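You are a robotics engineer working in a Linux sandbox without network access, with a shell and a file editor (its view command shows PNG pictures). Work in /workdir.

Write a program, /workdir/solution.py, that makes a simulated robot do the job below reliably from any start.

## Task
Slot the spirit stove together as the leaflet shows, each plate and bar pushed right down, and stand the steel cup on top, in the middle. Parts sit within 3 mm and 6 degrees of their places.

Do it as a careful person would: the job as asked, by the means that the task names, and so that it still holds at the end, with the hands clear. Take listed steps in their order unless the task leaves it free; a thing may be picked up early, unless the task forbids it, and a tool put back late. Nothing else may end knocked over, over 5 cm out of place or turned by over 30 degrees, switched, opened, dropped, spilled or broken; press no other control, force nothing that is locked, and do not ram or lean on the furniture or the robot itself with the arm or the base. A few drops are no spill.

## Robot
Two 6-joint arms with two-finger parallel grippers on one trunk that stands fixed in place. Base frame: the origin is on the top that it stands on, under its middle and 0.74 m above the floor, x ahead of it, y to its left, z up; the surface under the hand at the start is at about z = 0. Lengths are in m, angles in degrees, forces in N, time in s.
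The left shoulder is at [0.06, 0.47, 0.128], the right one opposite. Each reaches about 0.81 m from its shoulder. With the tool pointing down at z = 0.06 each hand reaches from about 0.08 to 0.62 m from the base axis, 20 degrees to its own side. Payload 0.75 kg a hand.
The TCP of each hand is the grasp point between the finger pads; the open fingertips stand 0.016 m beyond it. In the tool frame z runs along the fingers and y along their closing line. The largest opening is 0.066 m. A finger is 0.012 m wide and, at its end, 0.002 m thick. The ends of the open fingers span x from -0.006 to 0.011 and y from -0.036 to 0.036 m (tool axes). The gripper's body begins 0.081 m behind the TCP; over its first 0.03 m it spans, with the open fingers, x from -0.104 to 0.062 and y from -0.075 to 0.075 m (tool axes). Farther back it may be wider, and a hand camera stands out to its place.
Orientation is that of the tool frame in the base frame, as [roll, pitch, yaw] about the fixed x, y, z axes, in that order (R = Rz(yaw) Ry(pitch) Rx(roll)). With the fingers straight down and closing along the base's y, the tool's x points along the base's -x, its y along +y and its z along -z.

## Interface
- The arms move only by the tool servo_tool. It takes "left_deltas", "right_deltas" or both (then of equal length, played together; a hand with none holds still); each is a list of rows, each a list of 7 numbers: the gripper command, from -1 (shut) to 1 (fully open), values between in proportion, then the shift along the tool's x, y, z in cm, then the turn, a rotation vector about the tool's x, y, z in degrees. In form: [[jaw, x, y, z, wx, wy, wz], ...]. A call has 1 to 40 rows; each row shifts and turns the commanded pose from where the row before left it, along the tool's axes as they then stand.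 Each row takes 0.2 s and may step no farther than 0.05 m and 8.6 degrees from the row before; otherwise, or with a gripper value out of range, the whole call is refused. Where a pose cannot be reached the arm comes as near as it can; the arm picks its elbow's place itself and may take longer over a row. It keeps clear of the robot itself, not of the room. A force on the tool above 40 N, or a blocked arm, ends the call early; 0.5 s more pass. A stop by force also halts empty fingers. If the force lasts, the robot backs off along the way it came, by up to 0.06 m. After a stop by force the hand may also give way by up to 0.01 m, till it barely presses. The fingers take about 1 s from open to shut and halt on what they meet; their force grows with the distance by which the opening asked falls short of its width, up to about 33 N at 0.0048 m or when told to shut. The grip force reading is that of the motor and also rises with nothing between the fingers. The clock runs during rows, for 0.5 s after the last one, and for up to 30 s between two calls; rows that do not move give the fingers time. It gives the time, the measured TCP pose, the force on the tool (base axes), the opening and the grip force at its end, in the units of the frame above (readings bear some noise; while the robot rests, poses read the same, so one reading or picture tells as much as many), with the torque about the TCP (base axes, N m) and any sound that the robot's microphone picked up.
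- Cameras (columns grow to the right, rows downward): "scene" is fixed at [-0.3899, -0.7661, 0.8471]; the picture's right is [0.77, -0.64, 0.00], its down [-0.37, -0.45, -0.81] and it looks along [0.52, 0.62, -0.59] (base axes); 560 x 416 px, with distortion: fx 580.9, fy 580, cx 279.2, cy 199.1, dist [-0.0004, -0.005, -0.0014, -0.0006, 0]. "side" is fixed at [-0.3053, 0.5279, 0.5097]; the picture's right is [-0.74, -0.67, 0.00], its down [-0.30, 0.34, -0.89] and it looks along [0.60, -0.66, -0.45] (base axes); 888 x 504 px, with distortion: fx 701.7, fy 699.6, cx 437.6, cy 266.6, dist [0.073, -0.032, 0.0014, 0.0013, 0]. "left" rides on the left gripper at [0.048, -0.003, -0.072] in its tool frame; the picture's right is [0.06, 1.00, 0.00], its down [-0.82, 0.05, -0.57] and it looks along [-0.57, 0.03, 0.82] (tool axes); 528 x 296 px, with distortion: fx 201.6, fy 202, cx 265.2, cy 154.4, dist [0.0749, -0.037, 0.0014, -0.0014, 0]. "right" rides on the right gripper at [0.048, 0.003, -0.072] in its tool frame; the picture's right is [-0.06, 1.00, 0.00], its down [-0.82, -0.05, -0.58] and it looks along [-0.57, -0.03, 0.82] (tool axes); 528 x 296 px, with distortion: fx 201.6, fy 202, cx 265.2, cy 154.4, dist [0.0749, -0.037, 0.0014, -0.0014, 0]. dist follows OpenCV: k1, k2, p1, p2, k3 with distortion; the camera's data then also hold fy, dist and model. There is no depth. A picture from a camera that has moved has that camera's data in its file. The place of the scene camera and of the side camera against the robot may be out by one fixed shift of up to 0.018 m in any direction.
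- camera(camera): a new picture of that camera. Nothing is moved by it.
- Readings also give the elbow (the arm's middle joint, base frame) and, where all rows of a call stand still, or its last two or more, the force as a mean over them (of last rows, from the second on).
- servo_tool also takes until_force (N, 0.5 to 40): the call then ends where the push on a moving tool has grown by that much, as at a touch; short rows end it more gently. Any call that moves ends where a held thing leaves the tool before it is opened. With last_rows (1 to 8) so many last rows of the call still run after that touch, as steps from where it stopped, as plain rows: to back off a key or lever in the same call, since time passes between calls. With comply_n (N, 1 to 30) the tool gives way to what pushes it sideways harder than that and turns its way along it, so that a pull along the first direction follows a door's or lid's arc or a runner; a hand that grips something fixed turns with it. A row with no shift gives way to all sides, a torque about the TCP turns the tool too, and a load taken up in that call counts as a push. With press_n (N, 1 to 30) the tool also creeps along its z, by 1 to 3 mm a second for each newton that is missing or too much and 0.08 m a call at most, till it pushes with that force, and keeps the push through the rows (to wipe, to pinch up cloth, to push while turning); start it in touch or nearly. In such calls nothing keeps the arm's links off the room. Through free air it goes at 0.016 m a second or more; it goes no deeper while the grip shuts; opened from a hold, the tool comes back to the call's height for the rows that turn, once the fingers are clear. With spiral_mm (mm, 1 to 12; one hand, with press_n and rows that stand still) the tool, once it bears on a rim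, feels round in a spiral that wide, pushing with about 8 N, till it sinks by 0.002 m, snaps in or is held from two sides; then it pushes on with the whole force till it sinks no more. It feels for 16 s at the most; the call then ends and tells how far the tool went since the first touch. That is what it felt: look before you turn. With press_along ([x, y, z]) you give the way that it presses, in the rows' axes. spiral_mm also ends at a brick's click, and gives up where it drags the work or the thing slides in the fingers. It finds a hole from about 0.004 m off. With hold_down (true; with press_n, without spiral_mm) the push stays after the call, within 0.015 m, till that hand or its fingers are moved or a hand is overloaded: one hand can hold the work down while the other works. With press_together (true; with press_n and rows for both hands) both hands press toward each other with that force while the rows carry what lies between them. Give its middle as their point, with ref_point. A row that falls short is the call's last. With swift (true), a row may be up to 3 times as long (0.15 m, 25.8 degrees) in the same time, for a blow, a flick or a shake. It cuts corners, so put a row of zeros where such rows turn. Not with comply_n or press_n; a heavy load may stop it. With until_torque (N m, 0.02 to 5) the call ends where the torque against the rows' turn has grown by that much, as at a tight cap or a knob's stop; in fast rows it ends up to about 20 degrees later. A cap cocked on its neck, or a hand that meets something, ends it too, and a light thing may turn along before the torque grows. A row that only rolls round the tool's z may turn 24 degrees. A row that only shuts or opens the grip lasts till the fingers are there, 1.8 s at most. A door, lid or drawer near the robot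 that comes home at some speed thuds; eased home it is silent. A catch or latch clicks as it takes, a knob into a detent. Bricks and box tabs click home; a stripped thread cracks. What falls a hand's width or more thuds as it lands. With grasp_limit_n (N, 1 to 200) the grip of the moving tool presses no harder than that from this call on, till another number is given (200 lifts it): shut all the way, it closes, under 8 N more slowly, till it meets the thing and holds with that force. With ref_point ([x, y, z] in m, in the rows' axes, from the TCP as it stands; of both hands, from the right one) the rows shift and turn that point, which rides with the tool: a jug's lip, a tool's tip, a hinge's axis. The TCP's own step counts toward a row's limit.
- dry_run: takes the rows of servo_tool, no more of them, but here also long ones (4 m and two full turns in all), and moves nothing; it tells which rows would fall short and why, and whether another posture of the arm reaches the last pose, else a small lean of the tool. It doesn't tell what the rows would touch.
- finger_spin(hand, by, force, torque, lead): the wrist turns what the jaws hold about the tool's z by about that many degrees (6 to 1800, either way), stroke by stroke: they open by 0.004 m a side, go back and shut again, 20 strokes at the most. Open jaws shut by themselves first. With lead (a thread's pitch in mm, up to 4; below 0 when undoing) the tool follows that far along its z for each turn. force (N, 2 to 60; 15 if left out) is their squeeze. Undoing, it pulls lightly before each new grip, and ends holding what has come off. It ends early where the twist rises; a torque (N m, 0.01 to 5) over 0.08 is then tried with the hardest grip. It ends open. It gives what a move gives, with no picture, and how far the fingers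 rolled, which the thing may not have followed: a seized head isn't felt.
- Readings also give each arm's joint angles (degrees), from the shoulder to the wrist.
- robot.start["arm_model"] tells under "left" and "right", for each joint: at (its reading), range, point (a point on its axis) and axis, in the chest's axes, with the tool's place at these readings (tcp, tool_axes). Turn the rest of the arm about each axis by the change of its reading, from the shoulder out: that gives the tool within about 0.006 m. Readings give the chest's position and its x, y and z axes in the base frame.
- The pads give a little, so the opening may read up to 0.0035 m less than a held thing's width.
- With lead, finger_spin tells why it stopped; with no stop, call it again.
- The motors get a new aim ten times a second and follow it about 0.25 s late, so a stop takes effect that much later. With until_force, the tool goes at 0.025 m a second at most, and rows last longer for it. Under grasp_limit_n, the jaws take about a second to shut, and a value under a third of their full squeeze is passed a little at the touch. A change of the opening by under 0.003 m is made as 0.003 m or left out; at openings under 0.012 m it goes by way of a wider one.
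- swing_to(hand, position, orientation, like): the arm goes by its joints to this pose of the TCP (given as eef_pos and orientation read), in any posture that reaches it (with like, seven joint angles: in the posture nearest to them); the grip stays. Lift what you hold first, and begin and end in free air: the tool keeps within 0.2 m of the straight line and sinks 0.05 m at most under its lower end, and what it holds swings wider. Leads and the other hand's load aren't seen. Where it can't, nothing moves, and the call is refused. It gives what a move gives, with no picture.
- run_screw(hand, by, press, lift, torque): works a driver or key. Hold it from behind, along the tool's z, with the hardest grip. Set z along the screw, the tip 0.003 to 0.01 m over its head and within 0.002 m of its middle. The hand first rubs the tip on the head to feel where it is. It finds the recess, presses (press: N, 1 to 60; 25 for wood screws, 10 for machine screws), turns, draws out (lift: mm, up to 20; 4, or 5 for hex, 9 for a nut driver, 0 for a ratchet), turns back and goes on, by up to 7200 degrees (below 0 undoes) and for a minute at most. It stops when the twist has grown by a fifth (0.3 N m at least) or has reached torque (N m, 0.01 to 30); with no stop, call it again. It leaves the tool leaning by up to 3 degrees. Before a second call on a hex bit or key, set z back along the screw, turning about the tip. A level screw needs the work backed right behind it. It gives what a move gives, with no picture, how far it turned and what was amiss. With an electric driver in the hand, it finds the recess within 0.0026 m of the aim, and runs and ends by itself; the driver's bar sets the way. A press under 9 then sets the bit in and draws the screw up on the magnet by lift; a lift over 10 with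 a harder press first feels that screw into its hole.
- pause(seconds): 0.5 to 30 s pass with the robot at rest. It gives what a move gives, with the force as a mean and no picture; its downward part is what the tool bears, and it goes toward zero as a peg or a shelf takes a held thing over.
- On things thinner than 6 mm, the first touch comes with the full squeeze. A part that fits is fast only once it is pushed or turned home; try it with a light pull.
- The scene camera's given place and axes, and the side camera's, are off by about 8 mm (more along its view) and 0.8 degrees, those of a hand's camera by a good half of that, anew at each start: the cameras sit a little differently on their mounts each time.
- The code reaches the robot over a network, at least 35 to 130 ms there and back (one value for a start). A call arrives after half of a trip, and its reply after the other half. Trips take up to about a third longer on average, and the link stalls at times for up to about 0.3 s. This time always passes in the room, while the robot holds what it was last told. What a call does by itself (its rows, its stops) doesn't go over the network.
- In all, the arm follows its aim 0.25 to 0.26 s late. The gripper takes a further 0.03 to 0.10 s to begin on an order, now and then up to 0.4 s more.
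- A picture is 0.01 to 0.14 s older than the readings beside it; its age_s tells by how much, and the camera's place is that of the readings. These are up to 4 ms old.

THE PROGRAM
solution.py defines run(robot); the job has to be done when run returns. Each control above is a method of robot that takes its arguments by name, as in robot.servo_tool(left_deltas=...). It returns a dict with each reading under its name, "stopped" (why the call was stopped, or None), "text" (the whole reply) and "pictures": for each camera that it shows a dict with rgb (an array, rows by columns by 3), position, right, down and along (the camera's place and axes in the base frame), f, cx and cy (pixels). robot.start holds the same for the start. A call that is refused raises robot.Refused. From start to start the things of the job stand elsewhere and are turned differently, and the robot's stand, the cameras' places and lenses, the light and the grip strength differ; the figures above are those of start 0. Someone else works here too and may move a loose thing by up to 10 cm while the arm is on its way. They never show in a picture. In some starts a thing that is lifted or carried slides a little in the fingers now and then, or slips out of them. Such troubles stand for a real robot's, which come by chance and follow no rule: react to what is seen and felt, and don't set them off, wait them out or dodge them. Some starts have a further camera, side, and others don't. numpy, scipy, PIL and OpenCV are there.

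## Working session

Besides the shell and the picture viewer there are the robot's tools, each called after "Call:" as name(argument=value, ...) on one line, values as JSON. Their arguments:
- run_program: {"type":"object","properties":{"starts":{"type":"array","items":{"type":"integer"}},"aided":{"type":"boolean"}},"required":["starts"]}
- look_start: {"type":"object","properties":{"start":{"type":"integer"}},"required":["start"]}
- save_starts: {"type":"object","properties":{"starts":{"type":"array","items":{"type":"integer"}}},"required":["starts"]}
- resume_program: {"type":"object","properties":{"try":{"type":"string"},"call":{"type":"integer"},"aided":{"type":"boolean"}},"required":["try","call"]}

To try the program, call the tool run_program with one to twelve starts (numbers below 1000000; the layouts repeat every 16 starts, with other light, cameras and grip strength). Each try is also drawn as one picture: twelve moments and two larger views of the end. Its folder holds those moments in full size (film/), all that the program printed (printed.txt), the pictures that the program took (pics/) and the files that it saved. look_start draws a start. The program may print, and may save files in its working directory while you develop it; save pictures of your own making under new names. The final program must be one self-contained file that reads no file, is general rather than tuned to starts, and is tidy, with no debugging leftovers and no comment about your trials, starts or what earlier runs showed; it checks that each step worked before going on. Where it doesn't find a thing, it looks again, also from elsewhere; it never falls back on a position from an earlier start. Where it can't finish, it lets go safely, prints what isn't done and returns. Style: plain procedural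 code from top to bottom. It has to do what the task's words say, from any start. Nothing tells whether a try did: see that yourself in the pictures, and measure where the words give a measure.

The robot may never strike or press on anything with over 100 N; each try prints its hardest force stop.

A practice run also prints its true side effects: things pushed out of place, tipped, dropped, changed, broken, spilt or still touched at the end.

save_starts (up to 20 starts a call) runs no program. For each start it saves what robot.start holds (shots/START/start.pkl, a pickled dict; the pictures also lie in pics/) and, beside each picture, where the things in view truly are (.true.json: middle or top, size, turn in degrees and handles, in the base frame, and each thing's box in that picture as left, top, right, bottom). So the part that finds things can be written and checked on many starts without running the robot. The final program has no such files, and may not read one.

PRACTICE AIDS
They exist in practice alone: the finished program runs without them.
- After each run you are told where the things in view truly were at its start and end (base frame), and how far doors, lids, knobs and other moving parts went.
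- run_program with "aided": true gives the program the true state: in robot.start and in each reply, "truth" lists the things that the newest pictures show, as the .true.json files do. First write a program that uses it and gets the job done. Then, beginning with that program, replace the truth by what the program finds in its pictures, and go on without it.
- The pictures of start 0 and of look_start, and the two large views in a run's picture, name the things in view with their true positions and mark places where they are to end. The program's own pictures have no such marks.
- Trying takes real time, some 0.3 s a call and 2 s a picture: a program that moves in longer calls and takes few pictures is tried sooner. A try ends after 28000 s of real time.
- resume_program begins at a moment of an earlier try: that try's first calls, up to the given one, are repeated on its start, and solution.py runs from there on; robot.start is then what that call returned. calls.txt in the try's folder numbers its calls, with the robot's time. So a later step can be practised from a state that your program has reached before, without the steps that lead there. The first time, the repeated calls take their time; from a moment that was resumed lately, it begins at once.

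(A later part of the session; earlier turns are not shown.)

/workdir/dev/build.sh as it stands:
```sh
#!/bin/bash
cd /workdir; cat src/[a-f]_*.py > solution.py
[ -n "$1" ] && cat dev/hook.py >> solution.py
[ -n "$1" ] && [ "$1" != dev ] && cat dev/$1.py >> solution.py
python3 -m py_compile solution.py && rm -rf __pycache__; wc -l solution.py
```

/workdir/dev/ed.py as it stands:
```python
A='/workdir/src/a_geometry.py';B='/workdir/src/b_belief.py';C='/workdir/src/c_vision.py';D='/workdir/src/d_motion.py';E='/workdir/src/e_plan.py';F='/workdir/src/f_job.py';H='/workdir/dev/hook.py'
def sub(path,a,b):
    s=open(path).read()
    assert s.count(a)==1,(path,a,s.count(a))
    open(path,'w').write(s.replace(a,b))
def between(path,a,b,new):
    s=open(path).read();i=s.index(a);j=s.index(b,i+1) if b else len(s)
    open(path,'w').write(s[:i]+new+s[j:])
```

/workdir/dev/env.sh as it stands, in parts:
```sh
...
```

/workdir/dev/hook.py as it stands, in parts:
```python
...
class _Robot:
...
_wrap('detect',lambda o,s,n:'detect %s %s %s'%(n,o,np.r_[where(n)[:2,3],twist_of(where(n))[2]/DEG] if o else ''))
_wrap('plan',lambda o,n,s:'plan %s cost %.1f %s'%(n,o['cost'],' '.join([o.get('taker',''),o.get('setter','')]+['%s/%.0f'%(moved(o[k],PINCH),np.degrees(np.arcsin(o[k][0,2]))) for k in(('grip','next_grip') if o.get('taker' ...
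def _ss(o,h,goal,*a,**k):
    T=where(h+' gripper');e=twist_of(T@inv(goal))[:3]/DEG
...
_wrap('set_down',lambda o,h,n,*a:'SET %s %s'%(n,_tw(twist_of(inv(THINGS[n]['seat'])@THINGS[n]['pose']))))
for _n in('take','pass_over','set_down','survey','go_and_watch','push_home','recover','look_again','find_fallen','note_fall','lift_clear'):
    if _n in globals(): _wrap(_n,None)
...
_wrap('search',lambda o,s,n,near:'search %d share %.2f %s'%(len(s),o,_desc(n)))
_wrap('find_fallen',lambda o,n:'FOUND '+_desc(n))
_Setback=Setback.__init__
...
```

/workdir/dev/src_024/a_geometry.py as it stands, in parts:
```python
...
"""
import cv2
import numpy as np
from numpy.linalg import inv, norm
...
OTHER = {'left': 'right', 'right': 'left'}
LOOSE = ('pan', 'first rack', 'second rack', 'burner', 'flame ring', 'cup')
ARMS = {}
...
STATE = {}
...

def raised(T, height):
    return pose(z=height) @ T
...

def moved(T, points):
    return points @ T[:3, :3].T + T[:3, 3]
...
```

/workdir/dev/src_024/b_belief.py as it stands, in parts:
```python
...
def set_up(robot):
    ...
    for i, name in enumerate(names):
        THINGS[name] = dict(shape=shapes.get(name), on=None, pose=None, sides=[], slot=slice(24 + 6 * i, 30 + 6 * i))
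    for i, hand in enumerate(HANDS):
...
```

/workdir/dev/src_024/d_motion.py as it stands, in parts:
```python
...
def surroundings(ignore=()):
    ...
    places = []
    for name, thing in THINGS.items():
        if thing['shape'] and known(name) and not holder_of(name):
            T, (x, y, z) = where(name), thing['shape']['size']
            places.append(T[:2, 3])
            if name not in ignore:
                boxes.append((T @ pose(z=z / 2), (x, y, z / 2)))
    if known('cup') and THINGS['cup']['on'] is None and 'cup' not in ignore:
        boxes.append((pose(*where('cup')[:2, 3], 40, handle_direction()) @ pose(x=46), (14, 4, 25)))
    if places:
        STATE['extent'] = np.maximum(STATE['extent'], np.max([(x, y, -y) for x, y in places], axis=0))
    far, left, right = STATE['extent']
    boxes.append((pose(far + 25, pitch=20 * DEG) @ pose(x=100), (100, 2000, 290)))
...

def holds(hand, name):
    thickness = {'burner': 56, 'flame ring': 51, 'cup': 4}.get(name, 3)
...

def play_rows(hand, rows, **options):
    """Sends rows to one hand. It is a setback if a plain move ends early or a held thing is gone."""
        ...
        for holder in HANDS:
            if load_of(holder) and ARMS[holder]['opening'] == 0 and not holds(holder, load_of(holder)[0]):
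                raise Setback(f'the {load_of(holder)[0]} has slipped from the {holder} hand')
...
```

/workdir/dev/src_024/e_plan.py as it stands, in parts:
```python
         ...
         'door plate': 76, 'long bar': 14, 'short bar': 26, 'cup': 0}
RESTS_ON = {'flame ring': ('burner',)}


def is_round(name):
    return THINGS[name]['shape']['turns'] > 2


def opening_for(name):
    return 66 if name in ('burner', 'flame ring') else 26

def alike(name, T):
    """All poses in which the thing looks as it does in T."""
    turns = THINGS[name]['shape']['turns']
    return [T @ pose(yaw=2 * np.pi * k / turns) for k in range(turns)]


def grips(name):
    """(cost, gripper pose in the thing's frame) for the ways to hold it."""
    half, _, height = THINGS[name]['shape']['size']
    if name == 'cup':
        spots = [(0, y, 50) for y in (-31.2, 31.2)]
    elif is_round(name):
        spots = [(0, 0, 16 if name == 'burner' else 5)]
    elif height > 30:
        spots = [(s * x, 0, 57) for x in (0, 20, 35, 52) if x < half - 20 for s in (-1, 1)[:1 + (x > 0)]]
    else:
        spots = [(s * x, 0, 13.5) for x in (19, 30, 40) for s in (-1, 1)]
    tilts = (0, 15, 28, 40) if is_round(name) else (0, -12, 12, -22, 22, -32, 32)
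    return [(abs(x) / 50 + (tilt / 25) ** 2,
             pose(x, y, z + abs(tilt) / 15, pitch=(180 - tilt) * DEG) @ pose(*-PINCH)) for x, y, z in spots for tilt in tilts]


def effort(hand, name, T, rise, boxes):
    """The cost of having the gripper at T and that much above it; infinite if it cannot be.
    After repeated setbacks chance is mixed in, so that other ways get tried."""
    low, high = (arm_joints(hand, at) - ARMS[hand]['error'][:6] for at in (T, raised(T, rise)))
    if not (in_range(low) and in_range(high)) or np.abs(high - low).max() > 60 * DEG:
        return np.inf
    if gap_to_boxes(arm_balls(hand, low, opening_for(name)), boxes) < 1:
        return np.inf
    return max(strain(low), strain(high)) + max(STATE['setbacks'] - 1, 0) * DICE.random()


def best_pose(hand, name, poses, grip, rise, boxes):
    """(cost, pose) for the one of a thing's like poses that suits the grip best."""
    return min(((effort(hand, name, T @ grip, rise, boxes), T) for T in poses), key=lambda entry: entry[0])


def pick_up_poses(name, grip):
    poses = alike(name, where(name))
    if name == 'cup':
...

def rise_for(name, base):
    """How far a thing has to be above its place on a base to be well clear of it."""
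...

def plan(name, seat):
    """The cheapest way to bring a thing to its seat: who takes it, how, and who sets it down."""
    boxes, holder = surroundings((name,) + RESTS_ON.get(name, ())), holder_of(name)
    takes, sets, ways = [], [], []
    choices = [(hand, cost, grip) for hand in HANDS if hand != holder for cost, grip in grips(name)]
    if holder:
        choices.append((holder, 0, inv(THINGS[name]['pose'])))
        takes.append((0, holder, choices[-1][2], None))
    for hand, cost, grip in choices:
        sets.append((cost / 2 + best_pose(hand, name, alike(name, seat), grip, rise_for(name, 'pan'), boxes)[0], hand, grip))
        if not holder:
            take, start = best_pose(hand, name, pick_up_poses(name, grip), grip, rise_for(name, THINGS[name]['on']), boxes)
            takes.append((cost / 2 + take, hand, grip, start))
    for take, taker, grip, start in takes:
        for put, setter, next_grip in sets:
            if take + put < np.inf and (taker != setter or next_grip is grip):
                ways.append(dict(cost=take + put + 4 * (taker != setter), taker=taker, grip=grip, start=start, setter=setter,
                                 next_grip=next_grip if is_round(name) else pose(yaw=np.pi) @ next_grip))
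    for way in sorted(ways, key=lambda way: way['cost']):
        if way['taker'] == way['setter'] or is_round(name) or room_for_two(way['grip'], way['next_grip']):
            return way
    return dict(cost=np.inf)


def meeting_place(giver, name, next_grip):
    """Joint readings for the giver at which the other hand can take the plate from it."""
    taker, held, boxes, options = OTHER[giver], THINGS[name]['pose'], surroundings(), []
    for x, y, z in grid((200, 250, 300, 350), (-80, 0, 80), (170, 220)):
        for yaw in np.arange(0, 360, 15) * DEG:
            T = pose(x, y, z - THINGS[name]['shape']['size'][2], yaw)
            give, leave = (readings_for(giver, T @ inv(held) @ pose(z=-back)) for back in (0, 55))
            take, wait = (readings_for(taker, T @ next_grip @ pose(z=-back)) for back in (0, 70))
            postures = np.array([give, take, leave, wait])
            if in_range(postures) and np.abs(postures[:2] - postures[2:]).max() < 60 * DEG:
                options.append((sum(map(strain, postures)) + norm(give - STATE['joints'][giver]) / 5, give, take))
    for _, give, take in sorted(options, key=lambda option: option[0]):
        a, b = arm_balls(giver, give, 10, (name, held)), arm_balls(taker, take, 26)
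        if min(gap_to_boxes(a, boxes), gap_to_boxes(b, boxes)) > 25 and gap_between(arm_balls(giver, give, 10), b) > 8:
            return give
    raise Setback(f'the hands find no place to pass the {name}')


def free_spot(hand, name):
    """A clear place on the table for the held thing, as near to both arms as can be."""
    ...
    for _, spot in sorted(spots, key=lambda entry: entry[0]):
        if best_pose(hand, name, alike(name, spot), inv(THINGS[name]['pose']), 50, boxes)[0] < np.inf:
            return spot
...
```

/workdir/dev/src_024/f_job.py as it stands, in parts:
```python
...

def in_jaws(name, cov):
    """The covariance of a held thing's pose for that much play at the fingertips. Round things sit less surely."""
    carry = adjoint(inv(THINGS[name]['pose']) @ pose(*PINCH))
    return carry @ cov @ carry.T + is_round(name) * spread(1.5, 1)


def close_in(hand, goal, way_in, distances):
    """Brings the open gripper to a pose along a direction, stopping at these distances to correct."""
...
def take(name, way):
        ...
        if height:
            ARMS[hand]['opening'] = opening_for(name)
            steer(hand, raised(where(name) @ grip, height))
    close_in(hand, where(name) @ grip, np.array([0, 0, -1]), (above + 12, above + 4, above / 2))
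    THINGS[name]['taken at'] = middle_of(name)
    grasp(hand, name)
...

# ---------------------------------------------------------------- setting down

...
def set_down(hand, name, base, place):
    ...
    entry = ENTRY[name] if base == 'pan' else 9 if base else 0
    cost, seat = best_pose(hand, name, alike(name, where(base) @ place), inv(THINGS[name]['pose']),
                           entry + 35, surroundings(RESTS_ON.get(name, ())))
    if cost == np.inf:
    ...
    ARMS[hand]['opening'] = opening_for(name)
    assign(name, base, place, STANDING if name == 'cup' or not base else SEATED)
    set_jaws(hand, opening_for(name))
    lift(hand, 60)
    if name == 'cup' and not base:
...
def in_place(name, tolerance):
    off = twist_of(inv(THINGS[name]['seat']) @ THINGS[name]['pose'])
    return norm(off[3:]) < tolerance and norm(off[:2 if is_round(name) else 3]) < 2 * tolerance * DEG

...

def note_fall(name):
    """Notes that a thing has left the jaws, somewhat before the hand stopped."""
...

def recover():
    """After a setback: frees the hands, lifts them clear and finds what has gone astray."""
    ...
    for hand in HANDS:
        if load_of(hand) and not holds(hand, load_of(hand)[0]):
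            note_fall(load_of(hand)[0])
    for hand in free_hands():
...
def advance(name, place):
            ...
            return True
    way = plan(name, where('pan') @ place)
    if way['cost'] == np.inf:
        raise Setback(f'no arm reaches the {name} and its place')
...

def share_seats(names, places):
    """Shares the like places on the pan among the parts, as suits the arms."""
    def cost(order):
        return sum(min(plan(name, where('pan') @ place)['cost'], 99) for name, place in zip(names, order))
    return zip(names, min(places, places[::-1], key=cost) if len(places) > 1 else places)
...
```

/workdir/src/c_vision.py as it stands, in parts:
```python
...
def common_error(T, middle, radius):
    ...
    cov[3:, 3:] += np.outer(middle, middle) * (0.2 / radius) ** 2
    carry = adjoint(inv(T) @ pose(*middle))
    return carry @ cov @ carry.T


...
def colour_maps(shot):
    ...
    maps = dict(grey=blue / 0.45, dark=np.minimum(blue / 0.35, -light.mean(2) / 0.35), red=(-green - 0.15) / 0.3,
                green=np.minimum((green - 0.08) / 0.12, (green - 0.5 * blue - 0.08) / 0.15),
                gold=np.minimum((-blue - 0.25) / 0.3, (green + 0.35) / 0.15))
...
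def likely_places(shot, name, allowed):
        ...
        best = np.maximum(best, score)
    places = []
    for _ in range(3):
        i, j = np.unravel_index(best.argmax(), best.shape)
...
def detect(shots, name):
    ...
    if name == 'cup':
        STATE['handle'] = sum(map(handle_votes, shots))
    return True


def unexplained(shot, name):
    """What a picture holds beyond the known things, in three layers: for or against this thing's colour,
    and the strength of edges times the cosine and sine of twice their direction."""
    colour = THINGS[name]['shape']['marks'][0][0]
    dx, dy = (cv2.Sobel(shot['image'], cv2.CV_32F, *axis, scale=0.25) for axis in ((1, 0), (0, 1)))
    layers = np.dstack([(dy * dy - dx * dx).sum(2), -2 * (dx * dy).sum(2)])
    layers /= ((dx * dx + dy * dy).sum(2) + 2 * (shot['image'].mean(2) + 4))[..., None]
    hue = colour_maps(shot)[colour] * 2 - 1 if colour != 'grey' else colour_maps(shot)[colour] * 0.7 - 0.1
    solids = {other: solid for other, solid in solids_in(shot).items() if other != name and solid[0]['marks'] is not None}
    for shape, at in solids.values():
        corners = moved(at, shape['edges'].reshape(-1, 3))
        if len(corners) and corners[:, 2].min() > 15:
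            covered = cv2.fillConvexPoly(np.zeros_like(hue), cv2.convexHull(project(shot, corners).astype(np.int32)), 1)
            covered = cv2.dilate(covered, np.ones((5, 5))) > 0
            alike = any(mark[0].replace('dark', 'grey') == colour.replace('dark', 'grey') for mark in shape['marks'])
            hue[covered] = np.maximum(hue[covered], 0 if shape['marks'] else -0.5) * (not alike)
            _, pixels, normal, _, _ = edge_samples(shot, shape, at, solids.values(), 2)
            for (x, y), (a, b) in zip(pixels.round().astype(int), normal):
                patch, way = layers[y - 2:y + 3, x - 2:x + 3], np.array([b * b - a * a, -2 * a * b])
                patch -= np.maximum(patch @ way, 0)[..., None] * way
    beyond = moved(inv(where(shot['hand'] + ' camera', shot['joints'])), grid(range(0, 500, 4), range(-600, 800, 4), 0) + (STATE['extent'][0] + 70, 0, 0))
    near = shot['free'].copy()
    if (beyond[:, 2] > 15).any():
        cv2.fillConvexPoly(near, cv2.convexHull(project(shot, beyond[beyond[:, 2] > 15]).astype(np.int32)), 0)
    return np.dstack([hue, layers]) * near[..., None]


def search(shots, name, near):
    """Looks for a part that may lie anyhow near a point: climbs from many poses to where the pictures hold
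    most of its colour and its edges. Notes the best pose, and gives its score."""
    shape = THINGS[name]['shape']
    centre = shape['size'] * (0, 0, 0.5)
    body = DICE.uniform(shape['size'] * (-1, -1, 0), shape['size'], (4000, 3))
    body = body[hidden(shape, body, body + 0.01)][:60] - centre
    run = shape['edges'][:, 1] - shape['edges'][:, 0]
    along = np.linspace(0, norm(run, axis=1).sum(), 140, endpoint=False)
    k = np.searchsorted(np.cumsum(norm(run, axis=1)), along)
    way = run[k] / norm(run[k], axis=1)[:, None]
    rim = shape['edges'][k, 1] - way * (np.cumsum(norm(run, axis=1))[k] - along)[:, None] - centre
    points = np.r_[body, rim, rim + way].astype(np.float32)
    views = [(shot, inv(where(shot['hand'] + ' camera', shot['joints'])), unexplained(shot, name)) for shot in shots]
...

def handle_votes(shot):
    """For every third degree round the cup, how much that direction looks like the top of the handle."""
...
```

```bash
. /workdir/dev/env.sh; cat > /tmp/e.py <<'E'
from ed import *
sub(C,"green=np.minimum((green - 0.08) / 0.12, (green - 0.5 * blue - 0.08) / 0.15),","green=np.minimum(green / 0.1, (green - 0.5 * blue - 0.09) / 0.13),")
between(C,'def unexplained(','def handle_votes(','''def unexplained(shot, name):
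    """What a picture holds beyond the known things and the room behind them, in three layers: for or against
    this thing's colour, and the strength of edges times the cosine and the sine of twice their direction."""
    def covers(points):
        points = project(shot, points[points[:, 2] > 15]).astype(np.int32)
        area = np.zeros_like(hue)
        return cv2.dilate(cv2.fillConvexPoly(area, cv2.convexHull(points), 1) if len(points) else area, np.ones((5, 5))) > 0

    colour = THINGS[name]['shape']['marks'][0][0]
    hue = 0.35 * colour_maps(shot)[colour] - 0.05 if colour == 'grey' else colour_maps(shot)[colour] - 0.5
    dx, dy = (cv2.Sobel(shot['image'], cv2.CV_32F, *axis, scale=0.25) for axis in ((1, 0), (0, 1)))
    edges = np.dstack([(dy * dy - dx * dx).sum(2), -2 * (dx * dy).sum(2)])
    edges /= ((dx * dx + dy * dy).sum(2) + 2 * (shot['image'].mean(2) + 4))[..., None]
    solids = solids_in(shot)
    del solids[name]
    for shape, at in solids.values():
        if shape['marks']:
            area = covers(moved(at, shape['edges'][:, 0]))
            hue[area] = np.maximum(hue[area], 0) * (len({colour, shape['marks'][0][0], 'dark', 'grey'}) > 2 + (colour == shape['marks'][0][0]))
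        if len(shape['edges']):
            _, pixels, normals, _, _ = edge_samples(shot, shape, at, solids.values(), 2)
            for (x, y), (a, b) in zip(pixels.round().astype(int), normals):
                patch, way = edges[y - 2:y + 3, x - 2:x + 3], np.array([b * b - a * a, -2 * a * b])
                patch -= np.maximum(patch @ way, 0)[..., None] * way
    back = inv(where(shot['hand'] + ' camera', shot['joints']))
    beyond = covers(moved(back, grid(STATE['extent'][0] + np.arange(70, 900, 10), range(-900, 900, 10), 0)))
    return np.dstack([hue, edges]) * (shot['free'] * ~beyond)[..., None]


def outline_points(shape):
    """Points spread evenly along a shape's edges, and the direction of the edge at each."""
    run = shape['edges'][:, 1] - shape['edges'][:, 0]
    ends = np.cumsum(norm(run, axis=1))
    along = np.linspace(0, ends[-1], 160, endpoint=False)
    k = np.searchsorted(ends, along)
    ways = run[k] / norm(run[k], axis=1)[:, None]
    return shape['edges'][k, 1] - ways * (ends[k] - along)[:, None], ways


def search(shots, name, near):
    """Looks for a part that may lie anyhow near a point: climbs from many poses to where the pictures hold
    most of its colour and its edges. Notes the best pose, and gives its score."""
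    shape = THINGS[name]['shape']
    centre = shape['size'] * (0, 0, 0.5)
    body = DICE.uniform(shape['size'] * (-1, -1, 0), shape['size'], (4000, 3))
    body = body[hidden(shape, body, body + 0.01)][:60]
    rim, ways = outline_points(shape)
    sides = Rotation.from_quat(DICE.normal(size=(300, 4))).apply((0, 0, 1))
    in_sight = np.array([~hidden(shape, rim, centre + 250 * side) for side in sides])
    points = np.r_[body, rim, rim + ways] - centre
    views = [(shot, where(shot['hand'] + ' camera', shot['joints']), unexplained(shot, name)) for shot in shots]
    count = 12000
    angles = np.c_[DICE.integers(4, size=count) * 90 + DICE.normal(0, 25, count) * (DICE.random(count) < 0.6),
                   DICE.normal(0, 20, count) * DICE.random(count) ** 2, DICE.uniform(0, 360, count)]
    turns = Rotation.from_euler('xyz', angles, degrees=True).as_matrix()
    places = np.c_[DICE.normal(near[:2], 55, (count, 2)), DICE.uniform(0, 60, count)]
    for step in 0.89 ** np.arange(28):
        cloud = points @ turns.transpose(0, 2, 1)
        places[:, 2] = np.maximum(places[:, 2], -cloud[..., 2].min(1))
        cloud = (cloud + places[:, None]).astype(np.float32)
        score = turns[:, 2, 2] / 100 - cloud[..., 2].min(1) / 600 - norm(places[:, :2] - near[:2], axis=1) / 2000
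        for shot, camera, layers in views:
            pixels = project(shot, moved(inv(camera).astype(np.float32), cloud))
            found = pick(cv2.GaussianBlur(layers, (0, 0), 1 + 5 * step), pixels[:, :-len(rim)])
            a, b = np.moveaxis(pixels[:, -len(rim):] - pixels[:, len(body):-len(rim)], 2, 0)
            match = (found[:, len(body):, 1] * (a * a - b * b) + found[:, len(body):, 2] * 2 * a * b) / (a * a + b * b + 0.05)
            seen = in_sight[(((camera[:3, 3] - places)[:, None] @ turns)[:, 0] @ sides.T).argmax(1)]
            score += (found[:, :len(body), 0].mean(1) + (seen * (match * W * (1 + 3 * step) - V)).mean(1)) / len(views)
        best = np.arange(count) if step == 1 else score.reshape(-1, 12).argmax(1) + np.arange(0, len(score), 12)
        best = best[np.argsort(-score[best])][:int(30 + 250 * step)]
        leap = DICE.normal(size=(len(best), 12, 6)) * step * DICE.random((len(best), 12, 1)) * (np.arange(12) > 1)[:, None]
        turns = Rotation.from_rotvec(leap[..., :3].reshape(-1, 3) / 2).as_matrix() @ np.repeat(turns[best], 12, 0)
        turns[1::12] *= (1, -1, -1)
        places = (places[best, None] + leap[..., 3:] * 22).reshape(-1, 3)
    T = pose(*places[0])
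    T[:3, :3] = turns[0]
    assign(name, None, T @ pose(*-centre), about(pose(*centre), spread(3, 2.5)))
    return score.max()


W, V = 1.6, 0.1


''')
sub(A,'''def moved(T, points):''','''def about(T, cov):
    """A covariance given in the frame T, as one in the frame that T is given in."""
    return adjoint(T) @ cov @ adjoint(T).T


def moved(T, points):''')
sub(C,'''    carry = adjoint(inv(T) @ pose(*middle))
    return carry @ cov @ carry.T
''','''    return about(inv(T) @ pose(*middle), cov)
''')
sub(F,'''    carry = adjoint(inv(THINGS[name]['pose']) @ pose(*PINCH))
    return carry @ cov @ carry.T + is_round''','''    return about(inv(THINGS[name]['pose']) @ pose(*PINCH), cov) + is_round''')
sub(C,'''            hue[area] = np.maximum(hue[area], 0) * (len({colour, shape['marks'][0][0], 'dark', 'grey'}) > 2 + (colour == shape['marks'][0][0]))
''','''            hue[area] = np.maximum(hue[area], 0) * (shape['marks'][0][0].replace('dark', 'grey') != colour.replace('dark', 'grey'))
''')
E
python3 /tmp/e.py; cat > dev/srch2.sh <<'E'
#!/bin/bash
. /workdir/dev/env.sh; python3 dev/srch.py 023_10[0-3] 024_21 "$@" > /tmp/s1.txt 2>&1 & python3 dev/srch.py 023_10[4-7] 024_2[23] "$@" > /tmp/s2.txt 2>&1; wait; cat /tmp/s1.txt /tmp/s2.txt
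E
chmod +x dev/srch2.sh; dev/srch2.sh
```

```text
023_100_071 cup            0  | 0.47 d  3 t   0 y  0    | 0.46 d  3 t 179 y  0 XX 5s
023_100_145 second side    7  | 0.14 d  5 t  -4 y  1    | 0.25 d  5 t  -1 y  1    4s
023_101_072 second side    0  | 0.16 d  2 t   7 y  1    | 0.22 d  3 t   1 y -0    6s
023_101_102 vent plate    90  | 0.64 d  4 t  -1 y  0    | 0.60 d  4 t  -0 y  0    5s
023_102_069 burner         0  | 1.03 d  3 t   5 y  0    | 1.06 d  1 t   1 y  0    5s
023_102_102 second side   90  | 0.41 d  6 t   3 y  1    | 0.61 d  4 t   1 y  0    5s
023_102_132 vent plate    90  | 0.72 d  5 t   1 y -1    | 0.76 d  2 t  -1 y -1    5s
023_103_075 vent plate    45  | 0.62 d  2 t  -3 y -1    | 0.60 d  1 t  -2 y -1    5s
023_103_094 vent plate    45  | 0.44 d  1 t  -2 y -0    | 0.58 d  2 t  -1 y  0    6s
023_103_124 second side   14  | 0.25 d  4 t  -2 y  1    | 0.34 d  3 t  -0 y -1    5s
/024_21_067 burner         0  | 0.96 d  4 t   3 y  0    | 1.01 d  4 t   2 y  0    5s
/024_21_207 first side p   3  | 0.66 d  6 t   0 y -1    | 0.63 d  5 t  -2 y -0    5s
23 of 24
023_104_068 burner         0  | 1.16 d  7 t   4 y  0    | 1.18 d  6 t   1 y  0    5s
023_104_101 door plate    88  | 0.71 d  6 t   1 y -0    | 0.43 d  7 t   1 y  0    5s
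023_104_120 door plate    88  | 0.64 d  7 t   0 y -0    | 0.36 d  7 t   0 y -0    5s
023_104_156 first side p  83  | 0.82 d  5 t   2 y  1    | 0.84 d  5 t   1 y  2    5s
023_104_187 long bar      92  | 0.84 d  4 t   5 y  1    | 0.87 d  4 t   1 y  2    5s
023_105_075 door plate     5  | 0.35 d  8 t  -1 y  2    | 0.29 d  6 t  -0 y -0    5s
023_105_105 first side p   0  | 0.46 d 12 t  20 y -3 XX | 0.50 d  8 t   1 y -0    6s
023_106_069 burner        20  | 1.04 d  7 t  -4 y  0    | 0.91 d  7 t  -4 y  0    5s
023_106_100 door plate   123  | 0.51 d  6 t  -0 y  1    | 0.58 d  6 t  -1 y  0    6s
023_106_132 second side    0  | 0.41 d  4 t   6 y  1    | 0.53 d  4 t   3 y -0    5s
023_107_069 burner         0  | 1.08 d  3 t   3 y  0    | 1.08 d  3 t   2 y  0    5s
023_107_103 second side   23  | 0.58 d  1 t  -2 y  0    | 0.68 d  2 t  -1 y  0    5s
023_107_133 vent plate   100  | 0.67 d  2 t  -3 y -0    | 0.79 d  2 t  -0 y -1    5s
/024_22_185 first side p 107  | 0.76 d  2 t  -4 y -0    | 0.84 d  2 t  -0 y -1    5s
/024_23_086 burner         0  | 1.16 d  2 t   2 y  0    | 0.97 d  2 t   0 y  0    6s
29 of 30
```

```bash
. /workdir/dev/env.sh; cat > /tmp/t.py <<'E'
from rp import *
G,start,rec=load('024_start25');play(G,start,rec,374);globals().update({k:v for k,v in G.items() if not k.startswith('__')})
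name='door plate';boxes=surroundings((name,));seat=where('pan')@THINGS[name]['seat']
for grip in (inv(THINGS[name]['pose']),pose(yaw=np.pi)@pose(-35,0,58.5,pitch=158*DEG)@pose(*-PINCH)):
  print(moved(grip,PINCH),np.degrees(np.arcsin(grip[0,2])))
  for T in alike(name,seat):
    low,high=(arm_joints('left',at)-ARMS['left']['error'][:6] for at in (T@grip,raised(T@grip,111)))
    b=arm_balls('left',low,26);g=[gap_to_boxes(x[None],boxes) for x in b]
    print(low/DEG,high/DEG,min(g),np.argmin(g))
E
python3 /tmp/t.py
```

```text
[-36.2  -0.   57.6] 22.00936328130576
[-43.2  14.4 103.7 -14.1  80.7 -37.7] [-43.2   7.9  90.5 -13.9  99.7 -42.8] -0.1612274929089299 2
[-79.6  -6.  130.7  28.   56.1  84.9] [-79.6 -14.8 116.5  23.4  77.1  95.5] 0.7563931090942138 7
[35.  -0.  58.5] -22.00000000000001
[-77.9  -6.1 130.   27.7  56.3 -93. ] [-77.9 -14.7 115.6  23.2  77.2 -82.5] 5.748483269487544 2
[-44.   13.  104.9 -14.3  80.6 141.5] [-44.    6.6  91.5 -14.2  99.8 136.3] 4.749812312751267 7
```

```bash
. /workdir/dev/env.sh; cat > /tmp/e.py <<'E'
from ed import *
sub(A,"import cv2\n","import heapq\n\nimport cv2\n")
sub(A,"LOOSE = ('pan', 'first rack', 'second rack', 'burner', 'flame ring', 'cup')","BASES = ('pan', 'first rack', 'second rack')\nLOOSE = BASES + ('burner', 'flame ring', 'cup')")
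sub(A,'''def raised(T, height):''','''def rolled(degrees):
    return displaced([degrees * DEG, 0, 0, 0, 0, 0])


def raised(T, height):''')
sub(B,"on=None, pose=None, sides=[], slot","on=None, pose=None, sides=[], astray=False,\n                            slot")
sub(C,"score = turns[:, 2, 2] / 100 -","score = turns[:, 2, 2] / 35 -")
sub(C,"(match * W * (1 + 3 * step) - V)","(match * (1.6 + 5 * step) - 0.1)")
sub(C,'''W, V = 1.6, 0.1


''','')
sub(C,'''        STATE['handle'] = sum(map(handle_votes, shots))
    return True
''','''        STATE['handle'] = sum(map(handle_votes, shots))
    STATE['extent'] = np.maximum(STATE['extent'], T[(0, 1, 1), 3] * (1, 1, -1))
    return True
''')
between(D,"    places = []\n    for name, thing in THINGS.items():","    far, left, right =",'''    for name, thing in THINGS.items():
        if thing['shape'] and known(name) and not holder_of(name) and name not in ignore:
            T, shape = where(name), thing['shape']
            pieces = [*shape['boxes'], *(np.array([(-r, -r, foot), (r, r, top)]) for _, r, foot, top in shape['tubes'])]
            boxes += [(T @ pose(*(low + high) / 2), (high - low) / 2) for low, high in pieces]
            if name == 'cup' and not thing['on'] and not thing['astray']:
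                boxes.append((pose(*T[:2, 3], 40, handle_direction()) @ pose(x=46), (14, 4, 25)))
''')
between(D,"def holds(hand, name):","def play_rows(",'''def holds(hand):
    return ARMS[hand]['width'] > max(ARMS[hand]['grip']['span'] - 4, 0.6)


''')
sub(D,"not holds(holder, load_of(holder)[0])","not holds(holder)")
between(E,"def opening_for(name):","def rise_for(",'''def alike(name, T):
    """All poses in which the thing looks as it does in T."""
    turns = THINGS[name]['shape']['turns']
    return [T @ pose(yaw=2 * np.pi * k / turns) for k in range(turns)]


def make_grip(cost, T, span, opening, skew=0, aside=0):
    """A grip with the fingertips at T on a thing that is span thick there. Its two poses, in the thing's frame, are
    the gripper's when it holds, and before: then it may be skew to a plate, or stand aside along it."""
    pivot = pose(*PINCH - (0, 0, 9))
    shut = T @ pose(*-PINCH)
    return dict(cost=cost, span=span, opening=opening, skew=skew, shut=shut, open=pose(x=aside) @ shut @ pivot @ rolled(skew) @ inv(pivot))


def top_grips(name, tilts=None):
    """The ways to hold a thing from its top."""
    half, _, height = THINGS[name]['shape']['size']
    span, opening = {'burner': (56, 66), 'flame ring': (51, 66), 'cup': (4, 26)}.get(name, (3, 26))
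    if name == 'cup':
        spots = [(0, y, 50) for y in (-31.2, 31.2)]
    elif is_round(name):
        spots = [(0, 0, 16 if name == 'burner' else 5)]
    elif height > 30:
        spots = [(s * x, 0, 57) for x in (0, 20, 35, 52) if x < half - 20 for s in (-1, 1)[:1 + (x > 0)]]
    else:
        spots = [(s * x, 0, 13.5) for x in (19, 30, 40) for s in (-1, 1)]
    tilts = tilts or ((0, 15, 28, 40) if is_round(name) else (0, -12, 12, -22, 22, -32, 32))
    return [make_grip(abs(x) / 50 + (tilt / 25) ** 2, pose(x + max(tilt - 35, 0) / 4, y, z + abs(tilt) / 15, pitch=(180 - tilt) * DEG),
                      span, opening) for x, y, z in spots for tilt in tilts]


def odd_grips(name):
    """More ways, for a thing that has fallen: steeper ones, a plate's faces from any edge, or across a narrow part of it."""
    if is_round(name):
        return top_grips(name, (50, 60))
    shape, grips = THINGS[name]['shape'], []
    half, _, height = shape['size']
    depth = min(height / 2, 17)
    spots = [(x, z, facing) for x in (-44, -20, 20, 44) for z, facing in ((height - depth, 180), (depth, 0))]
    spots += [(s * (half - 11), z, -s * 90) for s in (-1, 1) for z in np.arange(13, height, 25)]
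    for x, z, facing in spots:
        if hidden(shape, np.array([(x, 0, z)]), np.array([x, 1, z])):
            grips += [make_grip(3 + abs(tilt) / 45 + (skew / 16) ** 2, pose(x, 0, z, pitch=(facing + tilt) * DEG), 3, 20 + abs(skew) / 3, skew)
                      for tilt, skew, _ in grid(range(-50, 51, 25), range(-36, 37, 18), 0)]
    for x, z, span in NARROWS[name]:
        tab = span < 20
        grips += [make_grip(8 * tab + x / 50 + (tilt / 10) ** 2, pose(s * x, -1.5, z) @ rolled(90) @ pose(yaw=(spin + 90 * tab) * DEG, pitch=tilt * DEG),
                            span, span + (4 if tab else 14), aside=s * tab) for s, spin, tilt in grid((-1, 1), (0, 180), (-20, -10, 0, 10, 20))]
    return grips


def way_in(name, T):
    """The direction in which the gripper comes to the pose T at a thing."""
    return T[:3, 2] if THINGS[name]['astray'] else np.array([0, 0, -1])


def effort(hand, grip, T, back, boxes):
    """The cost of having the gripper at T, and shifted back from there; infinite if it cannot be.
    After repeated setbacks chance is mixed in, so that other ways get tried."""
    low, near, high = (arm_joints(hand, pose(*back * part) @ T) - ARMS[hand]['error'][:6] for part in (0, 0.3, 1))
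    if not (in_range(low) and in_range(high)) or np.abs(high - low).max() > 60 * DEG:
        return np.inf
    gap = min(gap_to_boxes(arm_balls(hand, q, grip[width]), boxes) for q, width in ((low, 'opening'), (low, 'span'), (near, 'opening')))
    chance = max(STATE['setbacks'] - 1, 0) * DICE.random()
    return max(strain(low), strain(high)) + 1.5 * max(3 - gap, 0) + chance if gap > -3.5 else np.inf


def best_setting(hand, name, seat, grip, rise, boxes):
    """(cost, pose) for the one of a seat's like poses that suits the grip best."""
    return min(((effort(hand, grip, T @ grip['shut'], np.array([0, 0, rise]), boxes), T) for T in alike(name, seat)), key=lambda entry: entry[0])


def best_taking(hand, name, grip, boxes):
    """(cost, pose) for the one of a thing's like poses that suits the grip best; a cup's handle has to be out of the way."""
    poses, rise = alike(name, where(name)), rise_for(name, THINGS[name]['on'])
    if name == 'cup' and not THINGS[name]['astray']:
        poses = [T for T in poses if (T[:3, :3] @ moved(grip['open'], PINCH)) @ pose(yaw=handle_direction())[:3, 0] < 18]
    return min(((effort(hand, grip, T @ grip['open'], -rise * way_in(name, T @ grip['open']), boxes), T) for T in poses), key=lambda entry: entry[0])


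def present_grip(hand):
    return dict(ARMS[hand]['grip'], cost=0, shut=inv(load_of(hand)[1]))


def passing_cost(giving, taking):
    """The cost of changing from one grip to another in mid-air; infinite if the grippers would not keep apart."""
    a, b = hand_balls(giving['span'] + 7), hand_balls(taking['opening'])
    a[:, :3], b[:, :3] = moved(giving['shut'], a[:, :3]), moved(taking['shut'], b[:, :3])
    between = inv(giving['shut']) @ taking['shut']
    return 1 + between[0, 0] + 4 * max(0.3 - between[2, 2], 0) if gap_between(a, b) > 14 else np.inf


''')
between(E,"def plan(name, seat):","def free_spot(",'''def plan(name, seat):
    """The cheapest way to bring a thing to its seat: its cost, and the hands and grips that hold it in turn.
    Plates change hands in mid-air, round things by way of the table."""
    boxes, holder, usual = surroundings((name,) + RESTS_ON.get(name, ())), holder_of(name), top_grips(name)
    if holder:
        queue = [(0, 0, [(holder, present_grip(holder))])]
    else:
        ways = [(hand, grip) for hand in HANDS for grip in usual + (odd_grips(name) if THINGS[name]['astray'] else [])]
        queue = sorted((grip['cost'] / 2 + best_taking(hand, name, grip, boxes)[0], i, [(hand, grip)]) for i, (hand, grip) in enumerate(ways))
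    if not is_round(name):
        usual += [dict(grip, shut=pose(yaw=np.pi) @ grip['shut'], open=pose(yaw=np.pi) @ grip['open']) for grip in usual]
    best, tried = (np.inf, []), set()
    while queue and queue[0][0] < best[0]:
        cost, _, chain = heapq.heappop(queue)
        hand, grip = chain[-1]
        if (hand, id(grip), len(chain) > 1) in tried:
            continue
        tried.add((hand, id(grip), len(chain) > 1))
        if is_round(name) or grip['span'] == 3:
            total = cost + grip['cost'] / 2 + best_setting(hand, name, seat, grip, rise_for(name, 'pan'), boxes)[0]
            best = min(best, (total, chain), key=lambda way: way[0])
        for following in usual if cost + 4 < best[0] else ():
            extra = following['cost'] / 8 + (0 if is_round(name) else passing_cost(grip, following))
            for taker in HANDS if is_round(name) else [OTHER[hand]]:
                heapq.heappush(queue, (cost + 4 + extra, DICE.random(), chain + [(taker, following)]))
    return best


def meeting_place(giver, name, grip):
    """Joint readings for the giver at which the other hand can take the plate from it with this grip."""
    taker, held, boxes, options = OTHER[giver], THINGS[name]['pose'], surroundings(), []
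    mean = inv(held)[:3, 2] + grip['shut'][:3, 2]
    axis = np.cross(mean, (0, 0, -1))
    level = displaced(np.r_[axis / (norm(axis) + 1e-9) * max(np.arccos(-mean[2] / norm(mean)) - 15 * DEG, 0), 0, 0, 0])
    for extra, lean in ((0, pose()), (1, rolled(30)), (1, rolled(-30)), (1, pose(pitch=30 * DEG)), (1, pose(pitch=-30 * DEG))):
        for x, y, z in grid((200, 250, 300, 350), (-80, 0, 80), (145, 195)):
            for yaw in np.arange(0, 360, 15) * DEG:
                T = pose(x, y, z, yaw) @ lean @ level @ pose(z=-THINGS[name]['shape']['size'][2] / 2)
                ends = [(giver, T @ inv(held), 55), (taker, T @ grip['shut'], 70)]
                if all(in_range(arm_joints(hand, at)) for hand, at, _ in ends):
                    postures = np.array([readings_for(hand, at @ pose(z=-back * part)) for part in (0, 1) for hand, at, back in ends])
                    if in_range(postures) and np.abs(postures[:2] - postures[2:]).max() < 60 * DEG:
                        options.append((extra + sum(map(strain, postures)) + norm(postures[0] - STATE['joints'][giver]) / 5, *postures[:2]))
    for _, give, take in sorted(options, key=lambda option: option[0]):
        a, b = arm_balls(giver, give, 10, (name, held)), arm_balls(taker, take, 26)
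        if min(gap_to_boxes(a, boxes), gap_to_boxes(b, boxes)) > 25 and gap_between(arm_balls(giver, give, 10), b) > 8:
            return give
    raise Setback(f'the hands find no place to pass the {name}')


''')
sub(E,"if best_pose(hand, name, alike(name, spot), inv(THINGS[name]['pose']), 50, boxes)[0] < np.inf:","if best_setting(hand, name, spot, present_grip(hand), 50, boxes)[0] < 8:")
sub(E,"RESTS_ON = {'flame ring': ('burner',)}\n","""RESTS_ON = {'flame ring': ('burner',)}
NARROWS = {'first side plate': [(58.5, 50, 13), (58.5, 62, 13)], 'second side plate': [(58.5, 50, 13), (58.5, 62, 13)],
           'vent plate': [(68.5, 14, 13), (68.5, 26, 13)], 'door plate': [(14, 59, 34), (68.5, 26, 13)],
           'long bar': [(x, 13, 26) for x in (14, 26, 38, 48)], 'short bar': [(x, 13, 26) for x in (14, 26, 38)]}
""")

between(F,"def in_jaws(","def close_in(",'''def in_jaws(name, cov):
    """The covariance of a held thing's pose for that much play at the fingertips. Only flat faces sit surely."""
    unsure = ARMS[holder_of(name)]['grip']['span'] > 3
    return about(inv(THINGS[name]['pose']) @ pose(*PINCH), cov) + unsure * spread(1.5, 1)


''')
between(F,"def close_in(","# ---------------------------------------------------------------- setting down",'''def close_in(hand, goal, way, distances):
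    """Brings the open gripper to a pose along a direction, stopping at these distances to correct."""
    pushes = []
    for distance, slant in zip((*distances, 0, 0, 0, 0), (0.6, 1.2, 1.8, 3, 3, 3, 3)):
        bring(hand, pose(*-way * distance) @ goal, PINCH, slant)
        pushes.append(ARMS[hand]['push'])
        if pushes[-1] > max(pushes[0], 5) + 14:
            raise Setback(f'the {hand} fingers met something')
        miss = moved(goal - where(hand + ' gripper'), PINCH)
        if distance == 0 and miss @ way < 2 and norm(miss) < 4.5:
            return
    raise Setback(f'the {hand} fingers did not get to their place')


def feel_down(hand, way):
    """Sinks the fingertips a little farther, until they bear on what a flat part lies on."""
    before = min(ARMS[hand]['push'], 7)
    for _ in range(3):
        if ARMS[hand]['push'] < before + 4:
            nudge(hand, PINCH, way * 1.7)


def grasp(hand, name, grip):
    """Shuts the jaws on a thing, which they bring into their middle plane. If they catch the rack's rails, it grips higher."""
    arm, pinch = ARMS[hand], pose(*PINCH)
    arm['grip'] = grip
    set_jaws(hand, 0)
    if 9 < arm['width'] < 16 and grip['span'] == 3 and not grip['skew'] and not holder_of(name):
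        set_jaws(hand, grip['opening'])
        steer(hand, raised(where(hand + ' gripper'), 4))
        set_jaws(hand, 0)
    width = arm['width']
    if not holds(hand) or width > grip['span'] + 2.5 + abs(grip['skew']) / 3:
        set_jaws(hand, grip['opening'])
        if not holder_of(name):
            note_astray(name, middle_of(name))
        raise Setback(f'the jaws shut to {width:.0f} mm on the {name}')
    slip = twist_of(inv(where(hand + ' gripper') @ pinch) @ where(name) @ grip['open'] @ pinch)
    assign(name, hand + ' gripper', pinch @ displaced(slip * (0, 1, 0, 1, 0, 1)) @ inv(grip['shut'] @ pinch), 0)
    loosen(name, in_jaws(name, GRIPPED))
    THINGS[name]['astray'] = False


def take(hand, name, grip):
    """Lifts a thing from the table, its rack or the pan."""
    thing = THINGS[name]
    base = thing['on']
    planned = best_taking(hand, name, grip, surroundings((name,) + RESTS_ON.get(name, ())))[1]
    turn = inv(where(name)) @ planned
    assign(name, base, thing['pose'] @ turn, about(inv(turn), STATE['cov'][thing['slot'], thing['slot']]))
    handle, way = handle_direction(), way_in(name, planned @ grip['open'])
    corners = moved(planned, thing['shape']['edges'][:, 0])
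    above = min(((moved(planned @ grip['open'], PINCH) - corners) @ way).max(), 22)
    ARMS[hand]['opening'] = 66
    travel(hand, readings_for(hand, pose(*-way * 50) @ planned @ grip['open'] @ pose(z=-25)))
    for height in (above + 22, None):
        shot = look(hand)
        if base or not thing['astray']:
            check_place(shot, base or name)
        if thing['astray']:
            measure(shot, name, SHIFTED / 4)
        elif name == 'cup' and not base:
            STATE['handle'] += handle_votes(shot)
        if norm((where(name) - planned)[:3, 3]) > 20 or np.cos(handle_direction() - handle) < 0.9:
            raise Setback(f'the {name} has been moved')
        if height:
            ARMS[hand]['opening'] = grip['opening']
            steer(hand, pose(*-way * height) @ where(name) @ grip['open'])
    close_in(hand, where(name) @ grip['open'], way, (above + 12, above + 4, above / 2))
    if grip['span'] > 3 and not is_round(name):
        feel_down(hand, way)
    thing['taken at'] = middle_of(name)
    grasp(hand, name, grip)
    if base:
        loosen(base, PUSHED)
    lift(hand, rise_for(name, base))


def pass_over(giver, name, grip):
    """The other hand takes the plate in mid-air."""
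    taker = OTHER[giver]
    travel(giver, meeting_place(giver, name, grip))
    loosen(name, in_jaws(name, SLID))
    for steepness in (25, 45):
        if not measure(look(go_and_watch([taker], name, steepness)), name, in_jaws(name, SLID)):
            raise Setback(f'the {name} is not seen in the {giver} hand')
    ARMS[taker]['opening'] = grip['opening']
    goal = where(name) @ grip['open']
    travel(taker, readings_for(taker, goal @ pose(z=-70)))
    close_in(taker, goal, goal[:3, 2], (45, 28, 12))
    THINGS[name]['taken at'] = middle_of(name)
    grasp(taker, name, grip)
    set_jaws(giver, ARMS[giver]['grip']['opening'])
    start = where(giver + ' gripper')
    for back in (10, 25, 55):
        steer(giver, start @ pose(z=-back))


''')
sub(F,'''    cost, seat = best_pose(hand, name, alike(name, where(base) @ place), inv(THINGS[name]['pose']),
                           entry + 35, surroundings(RESTS_ON.get(name, ())))''','''    cost, seat = best_setting(hand, name, where(base) @ place, present_grip(hand), entry + 35, surroundings(RESTS_ON.get(name, ())))''')
sub(F,'''    ARMS[hand]['opening'] = opening_for(name)
    assign(name, base, place, STANDING if name == 'cup' or not base else SEATED)
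    set_jaws(hand, opening_for(name))
''','''    assign(name, base, place, STANDING if name == 'cup' or not base else SEATED)
    set_jaws(hand, ARMS[hand]['grip']['opening'])
''')
between(F,"def note_fall(","def recover(",'''def note_astray(name, near):
    """Notes that a part lies somewhere near a point, in any way."""
    assign(name, None, pose(*near[:2]), 0)
    THINGS[name]['astray'] = True
    STATE['missing'].append(name)


def find_astray(name):
    """Looks for a part from several sides and ever closer, until two searches agree, and measures how it lies."""
    near, shots = middle_of(name), []
    for steepness, distance in ((70, 340), (55, 300), (60, 230), (45, 190), (65, 190), (40, 230)):
        shots.append(look(go_and_watch(free_hands(), name, steepness, distance)))
        before = middle_of(name)
        for base in BASES:
            measure(shots[-1], base, PUSHED)
        if len(shots) > 1 and search(shots, name, near) > 0.2 and len(shots) > 3 and norm(middle_of(name) - before) < 8:
            break
    else:
        note_astray(name, near)
        raise Setback(f'the {name} is lost')
    for shot in shots[::-1]:
        measure(shot, name, SHIFTED / 4)
    T, thing = where(name), THINGS[name]
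    if name == 'flame ring' and T[2, 2] < 0:
        T = T @ pose(z=16, pitch=np.pi)
    if is_round(name) and T[2, 2] > 0.996 and T[2, 3] < 3:
        assign(name, None, pose(*T[:2, 3]), STANDING)
        thing['astray'] = False
        if name == 'cup':
            STATE['handle'] = sum(map(handle_votes, shots))
    elif T[2, 2] > 0.9 and np.all(np.abs(inv(where('pan')) @ T)[:2, 3] < 65):
        assign(name, 'pan', inv(where('pan')) @ T, SEATED)
    else:
        assign(name, None, T, STATE['cov'][thing['slot'], thing['slot']].copy())


def look_again(name):
    """Looks for a thing round its last place, from more than one side, and then over the whole table."""
    if name in LOOSE and not THINGS[name]['on'] and not THINGS[name]['astray']:
        shots = []
        for steepness in (70, 55, 70):
            shots.append(look(go_and_watch(free_hands(), name, steepness, 320)))
            if measure(shots[-1], name, PUSHED) or detect(shots, name):
                return
    if name in BASES or (name in LOOSE and STATE['setbacks'] % 3 == 2):
        find([name], [])
        THINGS[name]['astray'] = False
    else:
        note_astray(name, middle_of(name))
        find_astray(name)


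''')
sub(F,'''        if load_of(hand) and not holds(hand, load_of(hand)[0]):
            note_fall(load_of(hand)[0])''','''        if load_of(hand) and not holds(hand):
            name = load_of(hand)[0]
            note_astray(name, 0.7 * middle_of(name) + 0.3 * THINGS[name]['taken at'])''')
between(F,"    way = plan(name, where('pan') @ place)\n","def share_seats(",'''    cost, chain = plan(name, where('pan') @ place)
    if cost == np.inf:
        raise Setback(f'no arm reaches the {name} and its place')
    if not holder:
        take(chain[0][0], name, chain[0][1])
    elif len(chain) == 1:
        set_down(holder, name, 'pan', place)
    elif is_round(name):
        set_down(holder, name, None, free_spot(holder, name))
    else:
        pass_over(holder, name, chain[1][1])
    return False


''')
sub(F,"plan(name, where('pan') @ place)['cost'], 99)","plan(name, where('pan') @ place)[0], 99)")
sub(F,'''    off = twist_of(inv(THINGS[name]['seat']) @ THINGS[name]['pose'])
    return norm(off[3:]) < tolerance and norm(off[:2 if is_round(name) else 3]) < 2 * tolerance * DEG''','''    offs = [twist_of(inv(seat) @ THINGS[name]['pose']) for seat in alike(name, THINGS[name]['seat'])]
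    return any(norm(off[3:]) < tolerance and norm(off[:2 if is_round(name) else 3]) < 2 * tolerance * DEG for off in offs)''')
between(H,"_wrap('plan',","def _ss(",'''def _g(h,g): return '%s %s z%s span %d skew %d'%(h,moved(g['shut'],PINCH),g['shut'][:3,2],g['span'],g['skew'])
_wrap('plan',lambda o,n,s:'plan %s cost %.1f %s'%(n,o[0],' > '.join(_g(*x) for x in o[1])))
''')
sub(H,"'find_fallen','note_fall','lift_clear'","'find_astray','note_astray','lift_clear','feel_down'")
sub(H,"_wrap('find_fallen'","_wrap('find_astray'")
E
python3 /tmp/e.py; dev/build.sh dev; grep -n "opening_for\|best_pose\|fallen" src/*.py
```

```text
1851 solution.py
src/e_plan.py:48:    """More ways, for a thing that has fallen: steeper ones, a plate's faces from any edge, or across a narrow part of it."""
```

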